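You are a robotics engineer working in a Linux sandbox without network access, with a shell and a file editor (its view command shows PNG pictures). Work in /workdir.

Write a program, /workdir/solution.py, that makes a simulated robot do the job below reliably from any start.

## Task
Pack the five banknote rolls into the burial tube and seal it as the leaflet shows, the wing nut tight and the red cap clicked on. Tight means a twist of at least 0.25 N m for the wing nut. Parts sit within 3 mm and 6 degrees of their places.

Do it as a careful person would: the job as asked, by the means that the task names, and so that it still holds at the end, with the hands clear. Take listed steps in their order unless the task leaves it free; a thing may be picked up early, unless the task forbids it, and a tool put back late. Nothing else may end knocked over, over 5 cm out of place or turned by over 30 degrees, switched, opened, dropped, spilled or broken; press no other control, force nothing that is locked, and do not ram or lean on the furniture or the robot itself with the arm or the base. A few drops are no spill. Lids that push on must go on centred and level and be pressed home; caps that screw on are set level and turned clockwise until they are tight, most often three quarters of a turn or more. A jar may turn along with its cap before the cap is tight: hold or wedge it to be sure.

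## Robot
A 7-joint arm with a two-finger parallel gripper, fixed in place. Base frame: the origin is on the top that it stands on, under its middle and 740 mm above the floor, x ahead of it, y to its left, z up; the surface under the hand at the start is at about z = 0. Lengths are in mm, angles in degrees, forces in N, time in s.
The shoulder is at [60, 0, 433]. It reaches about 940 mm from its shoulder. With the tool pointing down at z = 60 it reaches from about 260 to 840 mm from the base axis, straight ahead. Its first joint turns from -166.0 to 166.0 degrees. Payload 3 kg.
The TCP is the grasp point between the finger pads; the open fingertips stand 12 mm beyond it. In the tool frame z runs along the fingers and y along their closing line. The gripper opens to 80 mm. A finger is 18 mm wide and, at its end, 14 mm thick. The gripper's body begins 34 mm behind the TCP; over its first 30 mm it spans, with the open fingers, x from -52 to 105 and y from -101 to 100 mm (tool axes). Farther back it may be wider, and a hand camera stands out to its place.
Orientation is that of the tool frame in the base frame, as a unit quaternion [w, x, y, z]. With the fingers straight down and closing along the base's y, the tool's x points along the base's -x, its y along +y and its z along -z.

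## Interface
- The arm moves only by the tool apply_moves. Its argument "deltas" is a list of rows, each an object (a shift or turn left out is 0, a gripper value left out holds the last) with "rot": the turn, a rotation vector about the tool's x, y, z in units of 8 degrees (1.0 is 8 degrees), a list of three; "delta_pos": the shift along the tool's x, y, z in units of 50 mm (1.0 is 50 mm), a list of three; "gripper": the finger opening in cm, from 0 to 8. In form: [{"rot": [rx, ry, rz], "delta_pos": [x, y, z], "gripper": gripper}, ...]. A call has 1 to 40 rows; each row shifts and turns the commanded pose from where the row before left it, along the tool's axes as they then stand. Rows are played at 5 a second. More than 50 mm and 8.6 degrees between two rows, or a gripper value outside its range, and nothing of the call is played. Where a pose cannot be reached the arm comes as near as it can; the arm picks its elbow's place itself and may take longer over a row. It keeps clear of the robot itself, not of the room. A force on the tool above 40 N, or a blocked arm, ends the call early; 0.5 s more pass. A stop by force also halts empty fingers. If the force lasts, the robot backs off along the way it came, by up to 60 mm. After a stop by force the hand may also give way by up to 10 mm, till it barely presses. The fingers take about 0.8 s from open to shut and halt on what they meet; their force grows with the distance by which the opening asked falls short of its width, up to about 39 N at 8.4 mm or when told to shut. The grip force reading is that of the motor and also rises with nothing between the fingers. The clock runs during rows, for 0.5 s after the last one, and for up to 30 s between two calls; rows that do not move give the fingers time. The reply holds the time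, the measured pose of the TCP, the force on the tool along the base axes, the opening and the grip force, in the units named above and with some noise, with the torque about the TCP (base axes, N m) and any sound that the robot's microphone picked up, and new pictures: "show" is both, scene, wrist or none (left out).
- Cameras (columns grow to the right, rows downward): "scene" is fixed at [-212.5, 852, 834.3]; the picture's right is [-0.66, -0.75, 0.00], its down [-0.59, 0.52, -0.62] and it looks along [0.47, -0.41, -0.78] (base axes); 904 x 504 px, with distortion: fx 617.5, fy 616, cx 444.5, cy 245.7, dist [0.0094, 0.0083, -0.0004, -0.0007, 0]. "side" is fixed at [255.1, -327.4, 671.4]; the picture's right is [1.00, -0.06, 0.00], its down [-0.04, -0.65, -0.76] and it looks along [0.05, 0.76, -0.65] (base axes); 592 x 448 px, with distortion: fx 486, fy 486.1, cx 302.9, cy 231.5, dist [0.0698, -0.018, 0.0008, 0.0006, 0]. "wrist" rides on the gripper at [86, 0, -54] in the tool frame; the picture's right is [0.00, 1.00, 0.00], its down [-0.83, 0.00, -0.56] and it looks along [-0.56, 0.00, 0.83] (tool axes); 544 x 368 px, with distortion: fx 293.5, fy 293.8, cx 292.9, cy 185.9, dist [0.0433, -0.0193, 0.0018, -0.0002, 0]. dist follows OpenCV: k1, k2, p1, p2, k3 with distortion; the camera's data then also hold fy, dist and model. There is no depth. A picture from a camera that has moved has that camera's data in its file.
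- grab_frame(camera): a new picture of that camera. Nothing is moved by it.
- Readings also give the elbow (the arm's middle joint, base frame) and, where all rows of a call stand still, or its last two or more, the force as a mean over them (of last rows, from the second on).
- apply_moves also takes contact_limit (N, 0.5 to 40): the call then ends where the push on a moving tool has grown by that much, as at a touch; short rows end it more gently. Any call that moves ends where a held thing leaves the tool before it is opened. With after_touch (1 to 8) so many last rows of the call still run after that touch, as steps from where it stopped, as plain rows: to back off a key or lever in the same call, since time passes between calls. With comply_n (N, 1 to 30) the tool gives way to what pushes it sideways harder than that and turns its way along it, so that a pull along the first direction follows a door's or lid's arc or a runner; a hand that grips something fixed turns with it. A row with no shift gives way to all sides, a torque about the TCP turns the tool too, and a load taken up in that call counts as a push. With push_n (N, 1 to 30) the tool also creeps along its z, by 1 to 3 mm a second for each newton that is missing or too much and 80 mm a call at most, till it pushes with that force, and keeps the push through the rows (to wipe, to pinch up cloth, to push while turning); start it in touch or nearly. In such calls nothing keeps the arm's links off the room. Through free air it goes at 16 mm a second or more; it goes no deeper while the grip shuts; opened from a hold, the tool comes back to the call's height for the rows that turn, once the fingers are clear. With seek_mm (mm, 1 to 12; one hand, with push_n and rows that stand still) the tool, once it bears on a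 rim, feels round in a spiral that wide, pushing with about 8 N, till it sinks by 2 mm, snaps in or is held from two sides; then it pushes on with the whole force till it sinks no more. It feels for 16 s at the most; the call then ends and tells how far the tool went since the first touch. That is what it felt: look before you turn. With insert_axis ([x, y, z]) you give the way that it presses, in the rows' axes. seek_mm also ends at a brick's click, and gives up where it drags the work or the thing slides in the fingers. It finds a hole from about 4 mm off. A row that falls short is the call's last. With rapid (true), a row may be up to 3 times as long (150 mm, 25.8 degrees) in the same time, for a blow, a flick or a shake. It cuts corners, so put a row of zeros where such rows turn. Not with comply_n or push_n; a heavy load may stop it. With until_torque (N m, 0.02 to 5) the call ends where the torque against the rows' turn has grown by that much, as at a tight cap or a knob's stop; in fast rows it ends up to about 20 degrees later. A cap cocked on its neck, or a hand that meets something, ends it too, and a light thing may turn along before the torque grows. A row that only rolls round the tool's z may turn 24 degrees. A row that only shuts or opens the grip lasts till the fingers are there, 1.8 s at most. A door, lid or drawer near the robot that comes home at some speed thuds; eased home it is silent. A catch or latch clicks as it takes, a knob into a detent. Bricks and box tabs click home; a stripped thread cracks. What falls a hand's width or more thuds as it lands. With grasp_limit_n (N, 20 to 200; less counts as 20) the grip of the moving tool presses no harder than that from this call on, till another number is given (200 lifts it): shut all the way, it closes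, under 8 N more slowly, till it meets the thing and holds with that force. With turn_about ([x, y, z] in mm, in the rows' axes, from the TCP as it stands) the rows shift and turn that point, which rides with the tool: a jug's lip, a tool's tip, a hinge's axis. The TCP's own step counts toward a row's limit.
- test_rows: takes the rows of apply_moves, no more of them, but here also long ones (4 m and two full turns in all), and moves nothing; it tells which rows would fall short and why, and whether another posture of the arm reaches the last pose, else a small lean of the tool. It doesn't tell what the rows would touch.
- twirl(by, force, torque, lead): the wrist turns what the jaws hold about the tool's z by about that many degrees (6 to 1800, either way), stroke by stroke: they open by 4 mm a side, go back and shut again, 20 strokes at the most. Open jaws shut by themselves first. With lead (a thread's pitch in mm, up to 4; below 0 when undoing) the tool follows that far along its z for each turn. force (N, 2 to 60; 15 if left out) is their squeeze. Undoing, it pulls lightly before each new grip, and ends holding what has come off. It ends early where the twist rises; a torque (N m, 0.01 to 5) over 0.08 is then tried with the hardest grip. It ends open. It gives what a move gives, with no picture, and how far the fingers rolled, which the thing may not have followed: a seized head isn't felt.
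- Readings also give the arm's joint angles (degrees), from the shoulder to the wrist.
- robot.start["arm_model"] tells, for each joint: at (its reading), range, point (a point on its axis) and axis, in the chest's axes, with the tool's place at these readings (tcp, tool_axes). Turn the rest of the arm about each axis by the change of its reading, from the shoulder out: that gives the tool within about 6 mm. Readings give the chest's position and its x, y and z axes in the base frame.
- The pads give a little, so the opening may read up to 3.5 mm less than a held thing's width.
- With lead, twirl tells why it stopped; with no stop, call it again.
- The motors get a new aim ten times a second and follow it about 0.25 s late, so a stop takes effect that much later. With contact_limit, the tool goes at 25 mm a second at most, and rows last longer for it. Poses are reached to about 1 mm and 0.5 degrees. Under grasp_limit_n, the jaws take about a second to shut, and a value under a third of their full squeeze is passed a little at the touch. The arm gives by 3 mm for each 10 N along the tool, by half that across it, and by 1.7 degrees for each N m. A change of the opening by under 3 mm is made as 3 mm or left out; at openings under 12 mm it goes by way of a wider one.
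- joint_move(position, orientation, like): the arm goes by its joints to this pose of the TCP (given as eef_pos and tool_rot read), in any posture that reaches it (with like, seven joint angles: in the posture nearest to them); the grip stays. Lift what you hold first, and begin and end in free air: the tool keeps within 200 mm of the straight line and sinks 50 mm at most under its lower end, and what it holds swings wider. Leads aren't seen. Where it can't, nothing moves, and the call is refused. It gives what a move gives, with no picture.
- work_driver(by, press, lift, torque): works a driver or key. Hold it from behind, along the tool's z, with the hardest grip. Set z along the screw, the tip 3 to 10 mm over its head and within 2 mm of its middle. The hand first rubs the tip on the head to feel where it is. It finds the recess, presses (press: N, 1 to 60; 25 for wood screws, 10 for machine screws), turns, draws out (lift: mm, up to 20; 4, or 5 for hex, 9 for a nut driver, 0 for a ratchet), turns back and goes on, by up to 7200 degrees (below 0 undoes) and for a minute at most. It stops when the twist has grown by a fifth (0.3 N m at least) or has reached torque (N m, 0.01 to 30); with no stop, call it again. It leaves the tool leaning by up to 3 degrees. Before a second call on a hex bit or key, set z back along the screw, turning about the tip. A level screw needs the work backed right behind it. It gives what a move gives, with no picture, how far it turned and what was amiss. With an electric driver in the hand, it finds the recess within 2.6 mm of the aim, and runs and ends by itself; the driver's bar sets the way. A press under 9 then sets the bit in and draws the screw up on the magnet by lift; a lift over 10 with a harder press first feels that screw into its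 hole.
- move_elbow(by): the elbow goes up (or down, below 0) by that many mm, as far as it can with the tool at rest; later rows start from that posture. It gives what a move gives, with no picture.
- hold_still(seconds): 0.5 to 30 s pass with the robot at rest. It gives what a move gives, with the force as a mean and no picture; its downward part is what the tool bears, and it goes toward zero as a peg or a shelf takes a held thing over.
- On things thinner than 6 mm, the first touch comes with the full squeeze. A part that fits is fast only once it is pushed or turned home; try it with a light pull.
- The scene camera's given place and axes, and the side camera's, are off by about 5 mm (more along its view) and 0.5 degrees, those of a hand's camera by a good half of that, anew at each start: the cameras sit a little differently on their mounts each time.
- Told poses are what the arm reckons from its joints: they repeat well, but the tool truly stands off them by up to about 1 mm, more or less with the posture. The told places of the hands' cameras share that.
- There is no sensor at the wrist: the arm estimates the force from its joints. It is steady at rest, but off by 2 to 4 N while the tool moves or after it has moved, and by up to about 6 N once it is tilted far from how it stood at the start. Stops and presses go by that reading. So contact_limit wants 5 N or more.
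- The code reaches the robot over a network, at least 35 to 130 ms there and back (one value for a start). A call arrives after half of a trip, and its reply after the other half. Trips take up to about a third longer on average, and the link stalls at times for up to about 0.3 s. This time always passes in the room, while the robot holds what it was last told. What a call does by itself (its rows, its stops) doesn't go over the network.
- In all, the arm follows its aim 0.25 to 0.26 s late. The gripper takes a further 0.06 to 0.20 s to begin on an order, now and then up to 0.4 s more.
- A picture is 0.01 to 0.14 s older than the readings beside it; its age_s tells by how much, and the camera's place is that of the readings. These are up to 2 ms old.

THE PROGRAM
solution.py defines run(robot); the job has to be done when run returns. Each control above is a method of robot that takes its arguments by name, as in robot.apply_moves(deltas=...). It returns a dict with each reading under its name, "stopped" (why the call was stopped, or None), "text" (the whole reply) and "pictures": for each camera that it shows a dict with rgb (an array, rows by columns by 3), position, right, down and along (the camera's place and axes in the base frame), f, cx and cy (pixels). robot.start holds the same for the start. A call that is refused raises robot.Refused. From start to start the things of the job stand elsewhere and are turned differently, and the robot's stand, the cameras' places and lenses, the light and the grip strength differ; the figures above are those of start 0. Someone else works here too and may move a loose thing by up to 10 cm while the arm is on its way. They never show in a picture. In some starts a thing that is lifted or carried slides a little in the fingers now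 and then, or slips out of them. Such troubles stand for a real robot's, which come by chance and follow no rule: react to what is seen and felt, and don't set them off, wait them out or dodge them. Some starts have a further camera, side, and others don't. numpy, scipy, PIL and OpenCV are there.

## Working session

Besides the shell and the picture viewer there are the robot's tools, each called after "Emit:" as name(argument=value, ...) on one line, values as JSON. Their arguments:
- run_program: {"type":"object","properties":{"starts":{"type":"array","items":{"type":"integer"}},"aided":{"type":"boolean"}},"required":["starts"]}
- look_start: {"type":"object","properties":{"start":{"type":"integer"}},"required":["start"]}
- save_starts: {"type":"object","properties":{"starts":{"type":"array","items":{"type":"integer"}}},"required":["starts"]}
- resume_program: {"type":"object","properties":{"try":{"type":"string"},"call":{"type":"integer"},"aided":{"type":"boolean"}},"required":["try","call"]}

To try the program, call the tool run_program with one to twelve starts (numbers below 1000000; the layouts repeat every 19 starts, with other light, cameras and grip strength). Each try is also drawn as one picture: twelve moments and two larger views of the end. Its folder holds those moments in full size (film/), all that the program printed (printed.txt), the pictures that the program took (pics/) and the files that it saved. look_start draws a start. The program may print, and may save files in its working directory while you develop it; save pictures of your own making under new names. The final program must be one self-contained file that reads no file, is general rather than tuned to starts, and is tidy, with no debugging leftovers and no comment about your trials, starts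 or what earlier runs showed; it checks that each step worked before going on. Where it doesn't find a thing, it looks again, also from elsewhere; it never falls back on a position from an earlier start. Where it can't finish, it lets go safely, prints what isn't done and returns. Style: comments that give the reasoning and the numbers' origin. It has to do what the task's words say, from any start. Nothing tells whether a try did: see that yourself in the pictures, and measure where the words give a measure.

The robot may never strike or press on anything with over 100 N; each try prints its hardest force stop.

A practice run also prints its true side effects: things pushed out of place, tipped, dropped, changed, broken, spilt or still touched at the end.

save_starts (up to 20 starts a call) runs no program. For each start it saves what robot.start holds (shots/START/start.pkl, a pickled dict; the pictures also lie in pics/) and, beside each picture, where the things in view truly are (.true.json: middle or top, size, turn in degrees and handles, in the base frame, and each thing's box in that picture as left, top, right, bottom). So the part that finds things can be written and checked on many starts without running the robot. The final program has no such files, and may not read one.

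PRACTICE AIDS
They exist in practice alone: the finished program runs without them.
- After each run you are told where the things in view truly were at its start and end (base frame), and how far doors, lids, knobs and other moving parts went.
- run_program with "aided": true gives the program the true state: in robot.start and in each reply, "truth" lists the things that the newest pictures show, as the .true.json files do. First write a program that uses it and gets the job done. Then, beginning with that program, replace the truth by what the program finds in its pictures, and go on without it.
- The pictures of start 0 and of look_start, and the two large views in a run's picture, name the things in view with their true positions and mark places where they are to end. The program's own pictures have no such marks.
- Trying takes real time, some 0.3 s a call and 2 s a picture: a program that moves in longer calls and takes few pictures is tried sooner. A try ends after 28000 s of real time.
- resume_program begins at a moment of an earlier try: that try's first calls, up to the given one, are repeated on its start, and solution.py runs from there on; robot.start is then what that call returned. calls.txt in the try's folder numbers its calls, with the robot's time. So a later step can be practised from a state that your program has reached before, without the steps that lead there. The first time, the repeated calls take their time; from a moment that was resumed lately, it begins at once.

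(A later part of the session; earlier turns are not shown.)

```bash
cd /workdir; wc -l src/*; cat src/a_geo.py src/b_parts.py
```

```text
   292 src/a_geo.py
    59 src/b_parts.py
   291 src/c_arm.py
   210 src/d_eye.py
   241 src/e_find.py
   218 src/f_bench.py
   175 src/g_plan.py
   174 src/h_hand.py
   336 src/i_job.py
  1996 total
"""Pack five banknote rolls into the burial tube and seal it, in the leaflet's order:
seal ring, drying puck, roll carrier, rolls, pipe, lid, washer, wing nut, red cap.

Every part is a small solid model. The models are fitted to the edges in the hand camera's
pictures, and the same models keep the hand and the arm clear of things. Sizes of parts and of
the hand were measured in close pictures. Units: mm, degrees, N; poses are 4 x 4 matrices.
"""
import itertools
import re
from functools import cached_property, lru_cache, partial

import cv2
import numpy as np
from scipy.spatial import ConvexHull
from scipy.spatial.transform import Rotation

X, Y, Z = np.eye(3)
inv, norm = np.linalg.inv, np.linalg.norm


class Trouble(Exception):
    """A step did not work as planned; it may be tried again after a new look."""


# ---------------------------------------------------------------------------------------------
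# Poses

def pose(rotation=np.eye(3), place=(0, 0, 0)):
    T = np.eye(4)
    T[:3, :3], T[:3, 3] = rotation, place
    return T


def shift(vector):
    return pose(place=vector)


def turn(vector):
    """The pose of a rotation vector in degrees."""
    return pose(Rotation.from_rotvec(vector, degrees=True).as_matrix())


def spin(axis, angle):
    """Rotation matrices about a coordinate axis (0, 1 or 2), for any array of angles."""
    c, s = np.cos(np.radians(angle)), np.sin(np.radians(angle))
    i, j = (axis + 1) % 3, (axis + 2) % 3
    R = np.zeros(np.shape(angle) + (3, 3))
    R[..., axis, axis], R[..., i, i], R[..., j, j], R[..., j, i], R[..., i, j] = 1, c, c, s, -s
    return R


def put(T, points):
    """Points carried by a pose, or by each of an array of poses."""
    points = np.asarray(points, float)
    if T.ndim == 2:
        return points @ T[:3, :3].T + T[:3, 3]
    return points @ np.swapaxes(T[..., :3, :3], -1, -2) + T[..., None, :3, 3]


def unit(v):
    return v / (norm(v, axis=-1, keepdims=True) + 1e-9)


def wrap(angle, period=360):
    return (angle + period / 2) % period - period / 2


def heading_of(v):
    return np.degrees(np.arctan2(v[1], v[0]))


def tilt_of(T):
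    return np.degrees(np.arccos(np.clip(T[2, 2], -1, 1)))


def twist(A, B):
    """The rotation vector from pose A to pose B, in A's axes."""
    return Rotation.from_matrix(A[:3, :3].T @ B[:3, :3]).as_rotvec(degrees=True)


def swing(a, b):
    """The shortest turn that takes direction a to direction b."""
    axis = np.cross(a, b)
    return turn(unit(axis) * np.degrees(np.arctan2(norm(axis), np.dot(a, b))))


def about(point, T):
    """The motion T made about a point instead of the origin."""
    return shift(point) @ T @ shift(-np.asarray(point))


def raised(T, height):
    return shift(Z * height) @ T


def between(A, B, stride, sweep):
    """Poses after A up to B, no more than stride mm and sweep degrees apart."""
    way, bend = B[:3, 3] - A[:3, 3], twist(A, B)
    count = max(1, int(np.ceil(max(norm(way) / stride, norm(bend) / sweep) - 1e-6)))
    return [shift(way * k / count) @ A @ turn(bend * k / count) for k in range(1, count + 1)]


def stance(heading, lean=0.0):
    """A tool pose with the fingers down. The hand camera looks toward the heading; with lean
    above 0 the hand leans that way, which lifts the camera's side."""
    return pose(spin(2, heading) @ spin(1, lean) @ np.diag([-1.0, 1.0, -1.0]))


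# ---------------------------------------------------------------------------------------------
# Solids

def line_points(a, b, pitch):
    """Points along a line, short of its ends, with their tangents."""
    a, b = np.asarray(a, float), np.asarray(b, float)
    count = max(1, int(norm(b - a) / pitch))
    return a + np.outer((np.arange(count) + 0.5) / count, b - a), np.tile(unit(b - a), (count, 1))


class Tube:
    """A rod, ring or cone along z: radius below (and on top), from z0 to z1, with a bore."""

    def __init__(self, radius, z0, z1, bore=0.0, top=None, at=(0.0, 0.0)):
        self.radius, self.z0, self.z1, self.bore, self.at = radius, z0, z1, bore, np.array(at)
        self.slope = 0.0 if top is None else (top - radius) / (z1 - z0)

    def radius_at(self, z):
        return self.radius + self.slope * (z - self.z0)

    def distance(self, P):
        rho, z = np.hypot(P[..., 0] - self.at[0], P[..., 1] - self.at[1]), P[..., 2]
        side = rho - (self.radius_at(np.clip(z, self.z0, self.z1)) if self.slope else self.radius)
        if self.bore:
            side = np.maximum(side, self.bore - rho)
        end = np.maximum(self.z0 - z, z - self.z1)
        return np.where((side > 0) & (end > 0), np.hypot(side, end), np.maximum(side, end))

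    def blocks(self, P, D, grow):
        """Whether the lines from P to P + D pass through the solid, grown by so much."""
        p, d = P[:, :2] - self.at, D[:, :2]
        a, b = (d * d).sum(1) + 1e-9, (p * d).sum(1)
        radius = min(self.radius, self.radius_at(self.z1)) + grow
        half = np.sqrt(np.maximum(b * b - a * ((p * p).sum(1) - radius ** 2), 0))
        ends = (np.array([[self.z0 - grow], [self.z1 + grow]]) - P[:, 2]) / (D[:, 2] + 1e-9)
        first = np.maximum(np.maximum((-b - half) / a, ends.min(0)), 0)
        last = np.minimum(np.minimum((-b + half) / a, ends.max(0)), 1)
        widest = np.maximum(norm(p + d * first[:, None], axis=1), norm(p + d * last[:, None], axis=1))
        return (first < last) & (widest > (self.bore and self.bore - grow))

    def creases(self, pitch):
        for z in (self.z0, self.z1):
            for r in filter(None, (self.radius_at(z), self.bore)):
                a = np.linspace(0, 2 * np.pi, max(12, int(2 * np.pi * r / pitch)), endpoint=False)
                out = np.c_[np.cos(a), np.sin(a), 0 * a]
                yield np.r_[self.at, z] + r * out, np.cross(Z, out)

    def limbs(self, eye, pitch):
        """The two lines where the round side turns away from the eye."""
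        off = eye[:2] - self.at
        cosine = self.radius_at(eye[2]) / (norm(off) + 1e-9)
        if abs(cosine) < 1:
            for a in np.arctan2(off[1], off[0]) + np.arccos(cosine) * np.array([1, -1]):
                out = np.array([np.cos(a), np.sin(a)])
                ends = [np.r_[self.at + out * self.radius_at(z), z] for z in (self.z0, self.z1)]
                yield line_points(*ends, pitch)


class Block:
    """The convex solid round some corners. Its distance errs on the near side."""

    def __init__(self, corners):
        self.corners = np.array(corners, float)
        self.planes = np.unique(ConvexHull(self.corners).equations.round(4) + 0.0, axis=0)

    def distance(self, P):
        flat = self.planes[:, :3] @ P.reshape(-1, 3).T + self.planes[:, 3:]
        return flat.max(0).reshape(P.shape[:-1])

    def blocks(self, P, D, grow):
        outside, rate = self.planes[:, :3] @ P.T + self.planes[:, 3:] - grow, self.planes[:, :3] @ D.T + 1e-9
        meets = -outside / rate
        return np.where(rate < 0, meets, 0).max(0, initial=0) < np.where(rate > 0, meets, 1).min(0, initial=1)

    def creases(self, pitch):
        on = np.abs(self.corners @ self.planes[:, :3].T + self.planes[:, 3]) < 0.1
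        for i, j in itertools.combinations(range(len(on)), 2):
            if (on[i] & on[j]).sum() >= 2:
                yield line_points(self.corners[i], self.corners[j], pitch)

    def limbs(self, eye, pitch):
        return ()


def box(xs, ys, zs):
    return Block(list(itertools.product(xs, ys, zs)))


def prism(outline, ys):
    """An outline of (x, z) points drawn out along y."""
    return Block([(x, y, z) for x, z in outline for y in ys])


def rectangle(half_x, half_y, z, x=0.0, y=0.0):
    corners = [(x + i * half_x, y + j * half_y, z) for i, j in ((1, 1), (-1, 1), (-1, -1), (1, -1))]
    return list(zip(corners, corners[1:] + corners[:1]))


def joined(pieces):
    return tuple(np.concatenate(column) for column in zip(*pieces))


class Shape:
    """Solids that move as one. pitch is the spacing of their edge points, tint their colour;
    lines, if given, are the only edges that pictures are searched for."""

    def __init__(self, solids, pitch=50.0, name=None, tint=None, lines=None):
        self.solids, self.pitch, self.name, self.tint = solids, pitch, name, tint
        self.skin, tangents = joined(piece for s in solids for piece in s.creases(pitch))
        self.drawn = lines is not None
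        self.edges = (joined(line_points(a, b, pitch) for a, b in lines) if self.drawn
                      else (self.skin, tangents))
        extent = np.concatenate([self.skin] + [s.corners for s in solids if isinstance(s, Block)])
        self.low, self.high = extent.min(0), extent.max(0)
        self.middle = (self.low + self.high) / 2
        self.radius = norm(extent - self.middle, axis=1).max()

    def distance(self, P):
        return np.min([s.distance(P) for s in self.solids], axis=0)

    def blocks(self, P, eye, grow=-0.15):
        return np.any([s.blocks(P, eye - P, grow) for s in self.solids], axis=0)

    def outline(self, eye):
        """The edge points and tangents that an eye (in the shape's frame) can see."""
        if self.drawn:
            return self.edges
        P, T = joined([self.edges] + [p for s in self.solids for p in s.limbs(eye, self.pitch)])
        keep = ~self.blocks(P, eye) & (norm(np.cross(unit(eye - P), T), axis=1) > 0.3)
        return P[keep], T[keep]


class Thing:
    """A shape at a pose in the base frame. One in doubt needs a close look before it is taken."""

    def __init__(self, shape, T, doubt=False):
        self.shape, self.T, self.name, self.doubt = shape, T, shape.name, doubt

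    def moved(self, motion):
        return Thing(self.shape, motion @ self.T)

    @property
    def middle(self):
        return put(self.T, self.shape.middle)

    @cached_property
    def skin(self):
        return put(self.T, self.shape.skin)

    @cached_property
    def bounds(self):
        corners = put(self.T, list(itertools.product(*zip(self.shape.low, self.shape.high))))
        return corners.min(0), corners.max(0)


def gap(points, things, radii=0.0, far=40.0):
    """For each set of points (the last axis but one), the least distance to any of the things.
    Gaps wider than far are of no interest."""
    least = np.full(points.shape[:-1], far) + radii
    flat, out = points.reshape(-1, 3), least.reshape(-1)
    slack = far + np.max(radii)
    low, high = flat.min(0) - slack, flat.max(0) + slack
    for thing in things:
        shape = thing.shape
        if (thing.bounds[0] > high).any() or (thing.bounds[1] < low).any():
            continue
        local = thing.T[:3, :3].T @ flat.T - (thing.T[:3, 3] @ thing.T[:3, :3])[:, None]
        near = np.flatnonzero(((local > shape.low[:, None] - slack)
                               & (local < shape.high[:, None] + slack)).all(0))
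        if len(near):
            out[near] = np.minimum(out[near], shape.distance(local[:, near].T))
    return (least - radii).min(-1)


def hidden(points, eye, things, grow=-0.15):
    """Which points lie behind any of the things, as seen from the eye."""
    out, rays = np.zeros(len(points), bool), unit(points - eye)
    for thing in things:
        near = np.flatnonzero(norm(np.cross(rays, thing.middle - eye), axis=1) < thing.shape.radius + grow + 1)
        if len(near):
            back = inv(thing.T)
            out[near] |= thing.shape.blocks(put(back, points[near]), put(back, eye), grow)
    return out

# ---------------------------------------------------------------------------------------------
# The kit. A part's origin is the middle of its underside, with z up as in the leaflet.

BORE = 4.3                                  # all that goes on the 8 mm rod has this hole
CUPS = [put(turn(Z * 72 * k), X * 35.1) for k in range(5)]
CUP_FLOOR, CUP_RIM = 4.0, 21.5
WING = [(8.2, 1.3), (22.4, 8.2), (24.7, 18.0), (20.1, 21.3), (8.2, 11.5)]

SHAPES = {shape.name: shape for shape in (
    Shape([Tube(58, 0, 6, bore=52.1)], 6, "ring"),
    Shape([Tube(27, 0, 14, bore=4.5)], 3, "puck", "blue"),
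    Shape([Tube(50.5, 0, CUP_FLOOR, bore=BORE), Tube(8, CUP_FLOOR, 48, bore=BORE)]
          + [Tube(15.15, CUP_FLOOR, CUP_RIM, bore=12.65, at=c[:2]) for c in CUPS], 5, "carrier"),
    Shape([Tube(10.7, 0, 2, top=12), Tube(12, 2, 63), Tube(12, 63, 65, top=10.7), Tube(1.7, -0.1, 65.1)],
          2.5, "roll", "orange"),
    Shape([Tube(55.2, 0, 110, bore=52.1)], 6, "pipe"),
    Shape([Tube(51.5, 0, 10, bore=BORE), Tube(57.8, 10, 16, bore=BORE), Tube(20.5, 16, 31.5, bore=BORE)], 4, "lid"),
    Shape([Tube(15, 0, 9, bore=4.4)], 2, "washer"),
    Shape([Tube(9.3, 0, 12, bore=4.2), Tube(9.3, 12, 13, bore=4.2, top=8.1), prism(WING, (-1.8, 1.8)),
           prism([(-x, z) for x, z in WING], (-1.8, 1.8))], 1.8, "nut"),
    Shape([Tube(7.4, 0, 20.5, bore=4), Tube(7.4, 20.5, 23, top=4)], 1.5, "cap", "red"))}

SMALL = ("washer", "nut", "cap")

# The foot: a square plate, the spigot that ring and pipe go round, and the rod.
PLATE, SPIGOT, ROD_TIP = 10.0, 24.0, 186.0
FOOT = Shape([box((-60, 60), (-60, 60), (0, PLATE)), Tube(51.5, PLATE, SPIGOT, top=49.3),
              Tube(4, SPIGOT, ROD_TIP)], 5)

# Where each part's underside comes to rest, above the foot's: the heights of the parts under it.
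# The nut slides down to where its thread takes, and is then screwed down onto the washer.
SEATS = {"ring": PLATE, "puck": SPIGOT, "carrier": SPIGOT + 14, "pipe": PLATE + 6, "lid": 116.0,
         "washer": 147.5, "nut": 164.0, "cap": 177.4}
NUT_DOWN, THREAD_PITCH = 156.5, 1.25        # an M8 thread

# The board's frame: the origin is on the table under its middle, x points to the leaflet, y along
# the board. Fixed on it are the foot's frame, two rails for the ring and five roll holders.
BOARD_TOP, RAIL_TOP, BOARD_HALF = 8.0, 14.0, np.array([150.0, 350.0])
FOOT_PLACE = np.array([30.0, 0.0, BOARD_TOP])
RAILS = [box((12, 128), (y - 3, y + 3), (BOARD_TOP, RAIL_TOP)) for y in (130, 190)]
HOLDERS = [Tube(17, BOARD_TOP, 16, bore=12.8, at=(x, 295)) for x in range(-110, 111, 55)]
BOARD = Shape([box((-150, 150), (-350, 350), (0, BOARD_TOP))], 10,
              lines=rectangle(144, 344, BOARD_TOP) + rectangle(68.6, 68.6, 16, 30)
              + rectangle(60.8, 60.8, 16, 30))
FRAME = Shape([box((-38.6, 98.6), (-68.6, 68.6), (BOARD_TOP, 16))], 4,
              lines=rectangle(68.6, 68.6, 16, 30) + rectangle(60.8, 60.8, 16, 30))
FITTINGS = Shape(RAILS + HOLDERS, 6)

# The leaflet leans back at 60 degrees on a prop; the origin is under its lower edge.
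CARD = [(0, -210, 5), (0, 210, 5), (148, 210, 266), (148, -210, 266)]
LEAFLET = Shape([prism([(-3, 0), (195, 0), (153, 266), (148, 266)], (-210, 210))], 10,
                lines=list(zip(CARD, CARD[1:] + CARD[:1])))
LEAFLET_PLACE = np.array([169.5, 0.0, 0.0])

# The table, and the two walls of the corner it stands in (the board's frame).
TABLE = Shape([box((-1500, 1500), (-1500, 1500), (-300, 0))], 500)
WALLS = Shape([box((365, 900), (-1500, 1500), (0, 1500)), box((-1500, 900), (620, 1200), (0, 1500))], 500)
```

```bash
cd /workdir; cat src/c_arm.py
```

```text
# ---------------------------------------------------------------------------------------------
# The robot's body. Lengths and ranges are those of robot.start["arm_model"] with all joints at 0;
# the joints turn about z and y by turns.

SHOULDER = np.array([60.0, 0.0, 433.0])
LINKS = np.array([[0, 0, 0], [0, 0, 0], [0, 0, 316], [82.5, 0, 0], [-82.5, 0, 384], [0, 0, 0],
                  [-88, 0, 207]], float)
RANGES = np.array([[-164, 164], [-99, 99], [-164, 164], [6, 174], [-164, 164], [-33, 179],
                   [-209, 119]], float)

# The stand: plate, column and camera mast. Then the arm's own foot.
STAND = Thing(Shape([box((-210, 153), (-130, 215), (66, 101)), Tube(95, 0, 70),
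                     Tube(38, 100, 1500, at=(-160, 170))], 40), np.eye(4))
TRUNK = Thing(Shape([Tube(76, 100, 250, at=(60, 0)), box((-100, 60), (-95, 95), (100, 235)),
                     Tube(66, 250, 400, at=(60, 0))]), np.eye(4))

# Balls that cover the links: (joint, x, y, z, radius) in the frame behind that joint.
BALLS = np.array([
    (0, 0, -68, 0, 60), (0, 0, 0, 0, 62), (0, 0, 68, 0, 60), (0, 0, -35, -65, 60),
    (1, 0, 35, 65, 60), (1, 0, 0, 135, 60), (2, 0, 0, -110, 60), (2, 25, 20, -55, 60),
    (3, 0, 58, 0, 56), (3, 0, 0, 0, 58), (3, 0, -58, 0, 56), (3, -50, -25, 50, 60),
    (4, 0, 0, -275, 60), (4, 0, 10, -220, 60), (4, 0, 48, -175, 48), (4, 0, 75, -130, 42),
    (4, 0, 85, -90, 42), (4, 0, 85, -48, 46), (4, 0, 80, 0, 53), (4, 0, 35, 0, 55),
    (5, 0, -8, 0, 53), (5, -45, 0, 0, 52), (5, -88, 0, -40, 49), (5, -88, 0, -5, 49),
    (5, -88, 0, 35, 48), (6, 0, 0, -135, 49), (6, 16, -62, -124, 29), (6, -16, -62, -124, 29),
    (6, 0, 62, -113, 16), (6, 0, 90, -113, 16),
    (6, 0, -72, -68, 42), (6, 0, 0, -68, 42), (6, 0, 72, -68, 42), (6, 92, 0, -66, 24),
    (6, -38, 0, -62, 26), (6, 0, 45, -10, 24), (6, 0, -45, -10, 24)], float)
UPPER_ARM, FOREARM, WRIST, HAND = slice(0, 8), slice(8, 17), slice(17, 30), slice(30, None)


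def lattice(block, pitch):
    """Points all over a block of eight corners that are listed as by box()."""
    c = block.corners.reshape(2, 2, 2, 3)
    counts = [int(np.ceil(norm(np.diff(c, axis=k), axis=-1).max() / pitch)) + 1 for k in range(3)]
    weights = [np.c_[np.linspace(1, 0, n), np.linspace(0, 1, n)] for n in counts]
    outer = np.ones(counts, bool)
    outer[1:-1, 1:-1, 1:-1] = False
    return np.einsum("ia,jb,kc,abcd->ijkd", *weights, c)[outer]


def fingers(opening):
    """Tip, slanting shank and root of both fingers, in the tool frame."""
    pieces = [((-9, 9), [(0, 12), (0, -3.5), (14, 12), (14, -3.5)]),
              ((-10, 10), [(6, -3.5), (15, -24), (15.5, -3.5), (31, -24)]),
              ((-10.5, 10.5), [(12, -24), (12, -34), (31, -24), (31, -34)])]
    return [Block([(x, side * (opening / 2 + out), z) for x in xs for out, z in outline])
            for side in (1, -1) for xs, outline in pieces]


# The palm, the box on its back, the camera and its stalk.
HAND_BODY = np.concatenate([lattice(block, 7.5) for block in (
    Block([(s * x, y, z) for s in (-1, 1) for y in (-101, 101) for x, z in ((19, -34), (27, -104))]),
    box((-52, -24), (-16, 16), (-82, -42)),
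    prism([(73, -64), (99, -47), (86, -86), (112, -68)], (-14, 14)),
    prism([(24, -102), (24, -87), (84, -81), (78, -68)], (-6, 6)))])


@lru_cache(maxsize=None)
def finger_points(opening):
    return np.concatenate([lattice(block, 5.0) for block in fingers(opening)])


def hand_points(opening):
    return np.concatenate([HAND_BODY, finger_points(round(opening * 2) / 2)])


def frames(q):
    """The poses behind the seven joints, the last being the tool's; q may hold many postures."""
    q = np.asarray(q, float)
    out = np.zeros(q.shape + (4, 4))
    place, R = SHOULDER, np.eye(3)
    for i in range(7):
        place, R = place + R @ LINKS[i], R @ spin(1 if i % 2 else 2, q[..., i])
        out[..., i, :3, :3], out[..., i, :3, 3], out[..., i, 3, 3] = R, place, 1
    return out


def headroom(q):
    """Degrees left to each joint. The elbow's lower end is the straight arm, at 27 degrees."""
    low = np.maximum(RANGES[:, 0], [-999, -999, -999, 27, -999, -999, -999])
    return np.minimum(q - low, RANGES[:, 1] - q)


def postures(T):
    """All postures that reach a tool pose, found in closed form for each angle of the last joint:
    that fixes the wrist's middle, whose distance gives the elbow, and so on inward."""
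    q7 = np.arange(*RANGES[6], 1.5)
    F6 = T[:3, :3] @ spin(2, -q7)
    wrist = T[:3, 3] - F6 @ LINKS[6] - SHOULDER
    upper, lower = LINKS[2] + LINKS[3], LINKS[4]
    cosine = ((wrist ** 2).sum(1) - upper @ upper - lower @ lower) / (2 * norm(upper) * norm(lower))
    found = []
    with np.errstate(invalid="ignore"):
        q4 = np.degrees(np.arccos(cosine) + np.arccos(unit(upper) @ unit(lower)))
        in4, in6 = spin(1, -q4) @ upper + lower, np.einsum("nji,nj->ni", F6, wrist)
        roll = np.degrees(np.arcsin(-in6[:, 1] / in4[:, 0]))
        for q5 in (roll, wrap(180 - roll)):
            q6 = np.arctan2(in4[:, 0] * np.cos(np.radians(q5)), in4[:, 2]) - np.arctan2(in6[:, 0], in6[:, 2])
            q6 = wrap(np.degrees(q6) - RANGES[5].mean()) + RANGES[5].mean()
            F3 = F6 @ spin(1, -q6) @ spin(2, -q5) @ spin(1, -q4)
            for s in (1, -1):
                shoulder = np.degrees([np.arctan2(s * F3[:, 1, 2], s * F3[:, 0, 2]), s * np.arccos(F3[:, 2, 2]),
                                       np.arctan2(s * F3[:, 2, 1], -s * F3[:, 2, 0])])
                found.append(np.c_[shoulder.T, q4, q5, q6, q7])
        found = np.concatenate(found)
        return found[(headroom(found) > 3).all(1)]


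def follow(q, path):
    """The postures that rows along a path lead to: the arm takes the least joint motion."""
    trail = [q]
    scale = np.array([0.003] * 3 + [1.0] * 3)      # brings mm and radians to a like size
    for T in path:
        for _ in range(2):
            F = frames(q)
            axes = np.where((np.arange(7) % 2)[:, None], F[..., :3, 1], F[..., :3, 2])
            tool = F[:, 6]
            J = np.concatenate([np.cross(axes, tool[:, None, :3, 3] - F[..., :3, 3]), axes], -1) * scale
            error = np.c_[T[:3, 3] - tool[:, :3, 3], np.cross(tool[:, :3, :3], T[:3, :3], axis=-2).sum(-1) / 2]
            weights = np.linalg.solve(np.swapaxes(J, 1, 2) @ J + 1e-5 * np.eye(6), (error * scale)[..., None])
            q = q + np.degrees(J @ weights)[..., 0]
        trail.append(q)
    return np.stack(trail, 1)


def arm_gap(q, things):
    """The least gap of the arm's links to the things and to the robot itself."""
    F = frames(q)[..., BALLS[:, 0].astype(int), :, :]
    P, r = np.einsum("...ij,...j->...i", F[..., :3, :3], BALLS[:, 1:4]) + F[..., :3, 3], BALLS[:, 4]
    links, outer = slice(4, HAND.start), slice(WRIST.start, None)
    least = np.minimum(gap(P[..., links, :], things, r[links]), gap(P[..., outer, :], [TRUNK], r[outer]))
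    for a, b in ((UPPER_ARM, outer), (FOREARM, HAND)):
        apart = norm(P[..., a, None, :] - P[..., None, b, :], axis=-1) - r[a, None] - r[b]
        least = np.minimum(least, apart.min((-1, -2)))
    return least


def strain(q):
    """How awkward a posture is: joints near their ends, the elbow or wrist swung out."""
    return (0.25 * (np.clip(16 - headroom(q), 0, None) ** 2).sum(-1)
            + 0.25 * np.abs(q[..., 2]) + 0.15 * np.abs(q[..., 4]))


def journey(a, b):
    """The effort of a joint move, in degrees; the last joint alone does little harm."""
    return norm((b - a) * [1, 1, 1, 1, 0.8, 0.8, 0.5], axis=-1)


ARM_MARGIN = 10.0       # the balls are generous, so the true gap is wider


def best_posture(path, things, near):
    """The cost and the postures along a path of tool poses, or None where the arm can't make it.
    The path begins at its tightest pose; rows retrace it the same way in both directions."""
    q = postures(path[0])
    if not len(q):
        return None
    q = q[np.argsort(strain(q) + 0.2 * journey(near, q))]
    _, first = np.unique((q / 14).round(), axis=0, return_index=True)
    steps = [T for A, B in zip(path, path[1:]) for T in between(A, B, 20, 10)]
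    trails = follow(q[np.sort(first)[:40]], steps)
    arrives = norm(frames(trails[:, -1])[:, 6, :3, 3] - path[-1][:3, 3], axis=1) < 1
    trails = trails[arrives & (headroom(trails).min((1, 2)) > 3)]
    if not len(trails):
        return None
    clear = arm_gap(trails, things).min(1)
    cost = strain(trails).max(1) + 0.2 * journey(near, trails[:, -1]) + 2 * np.clip(25 - clear, 0, None)
    cost[clear < ARM_MARGIN] = np.inf
    best = cost.argmin()
    return (cost[best], trails[best]) if np.isfinite(cost[best]) else None


def route(start, goal, things, points):
    """Postures to pass so that joint moves from start to goal keep the arm and the points (the
    hand and its load, in the tool frame) clear: straight, or by way of postures out of a cloud
    that lies above the straight way. Branches grow through the cloud from both ends till they meet."""
    def room(q):
        tool = put(frames(q)[..., 6, :, :], points)
        return np.minimum(gap(tool, things + [TRUNK]), arm_gap(q, things) + 12)

    margin = min(22.0, room(np.array([start, goal])).min() - 2)

    def free(a, b):
        way = np.linspace(a, b, int(np.abs(b - a).max() / 2.5) + 2)
        return all(room(part).min() >= margin for part in (way[::6], way))

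    if free(start, goal):
        return [goal]
    cloud = np.concatenate([follow(q[None], between(T, raised(T, 280), 20, 10))[0, 2::3]
                            for q in np.linspace(start, goal, 5) for T in [frames(q)[6]]])
    random, trees = np.random.default_rng(0), ([[start]], [[goal]])

    def length(way):        # each stop costs time too
        return journey(np.array(way[:-1]), np.array(way[1:])).sum() + 25 * len(way)

    for spread in (0, 12, 25, 40, 60, 60):
        stops = np.repeat(cloud, 3, axis=0) + random.normal(0, spread, (3 * len(cloud), 7)) if spread else cloud
        for tree, q in itertools.product(trees, stops[(headroom(stops).min(1) > 4) & (room(stops) > margin)]):
            nearest = min(tree, key=lambda branch: journey(branch[-1], q))
            tree += itertools.islice((branch + [q] for branch in (tree[0], nearest) if free(branch[-1], q)), 1)
        pairs = sorted(itertools.product(*trees), key=lambda pair: journey(pair[0][-1], pair[1][-1]))[:150]
        for out, back in sorted(pairs, key=lambda pair: length(pair[0] + pair[1][::-1])):
            if free(out[-1], back[-1]):
                return out[1:] + back[::-1][np.array_equal(out[-1], back[-1]):]
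    raise Trouble("no clear way for the arm")


def straight_legs(a, b):
    """A joint move in legs that joint_move takes as they are: it allows 200 mm of bulge and
    50 mm of sag."""
    P = frames(np.linspace(a, b, 15))[:, 6, :3, 3]
    bulge = norm(P - np.linspace(P[0], P[-1], 15), axis=1).max()
    if bulge < 150 and P[:, 2].min() > min(P[0, 2], P[-1, 2]) - 30:
        return [b]
    return straight_legs(a, (a + b) / 2) + straight_legs((a + b) / 2, b)


class Arm:
    """The robot's controls in the base frame. Rows count from the commanded pose, kept in aim."""

    def __init__(self, robot):
        self.robot, self.clicked = robot, False
        self.note(robot.start)
        self.aim = self.tool

    def note(self, reply):
        w, x, y, z = reply["tool_rot"]
        self.reply, self.width = reply, reply["width"]
        self.tool = pose(Rotation.from_quat([x, y, z, w]).as_matrix(), reply["eef_pos"])
        self.q, self.force = np.array(reply["joint angles"]), np.array(reply["force"])
        self.clicked |= bool(re.search("heard: .*(snap|click)", reply.get("text", "")))
        return reply

    def astray(self):
        """Poses are reached to 1 mm and 0.5 degrees; more means a load or a lost aim."""
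        return norm(self.tool[:3, 3] - self.aim[:3, 3]) > 1.6 or norm(twist(self.tool, self.aim)) > 0.9

    def move(self, *targets, speed=200.0, sweep=8.0, opening=None, rest=0, loaded=False, **options):
        """Straight lines through the targets at speed mm/s; a target may be a pair (pose, speed).
        Returns why the call was stopped, or None. Unless loaded, a lost aim is taken anew."""
        if not loaded and self.astray():
            self.aim = self.tool
        path = [self.aim]
        for target in targets:
            T, pace = target if isinstance(target, tuple) else (target, speed)
            path += between(path[-1], T, pace / 5, sweep)
        rows = [{"rot": (twist(A, B) / 8).round(6).tolist(), "delta_pos": (put(inv(A), B[:3, 3]) / 50).round(6).tolist()}
                for A, B in zip(path, path[1:])] + [{} for _ in range(rest)]
        if opening is not None:
            rows[0]["gripper"] = float(np.clip(opening, 0, 80)) / 10
        show = options.pop("show", None)
        for first in range(0, len(rows), 40):
            extra = {"show": show} if show and first + 40 >= len(rows) else {}
            reply = self.note(self.robot.apply_moves(deltas=rows[first:first + 40], **options, **extra))
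            if reply["stopped"]:
                self.aim = self.tool
                return reply["stopped"]
        self.aim = path[-1]
        return None

    def glide(self, *targets, **options):
        """A move through free air, which has to arrive."""
        stopped = self.move(*targets, **options)
        if stopped or norm(self.tool[:3, 3] - self.aim[:3, 3]) > 5:
            raise Trouble(f"the hand did not arrive ({stopped})")

    def grip(self, opening, **options):
        self.move(opening=opening, rest=1, loaded=True, **options)

    def travel(self, goal, things, points):
        """Go to a posture by the joints, round the things."""
        for stop in route(self.q, goal, things, points):
            for q in straight_legs(self.q, stop):
                self.leg(q)

    def leg(self, q, halvings=3):
        """One joint move. A refused one is made in halves, and a refused short one by rows."""
        T = frames(q)[6]
        x, y, z, w = Rotation.from_matrix(T[:3, :3]).as_quat().tolist()
        try:
            self.note(self.robot.joint_move(position=T[:3, 3].tolist(), orientation=[w, x, y, z], like=q.tolist()))
        except self.robot.Refused:
            if not halvings:
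                return self.glide(T)
            self.leg((self.q + q) / 2, halvings - 1)
            return self.leg(q, halvings - 1)
        self.aim = self.tool if self.reply["stopped"] else T
        if self.reply["stopped"]:
            raise Trouble(f"the arm was stopped on its way ({self.reply['stopped']})")
```

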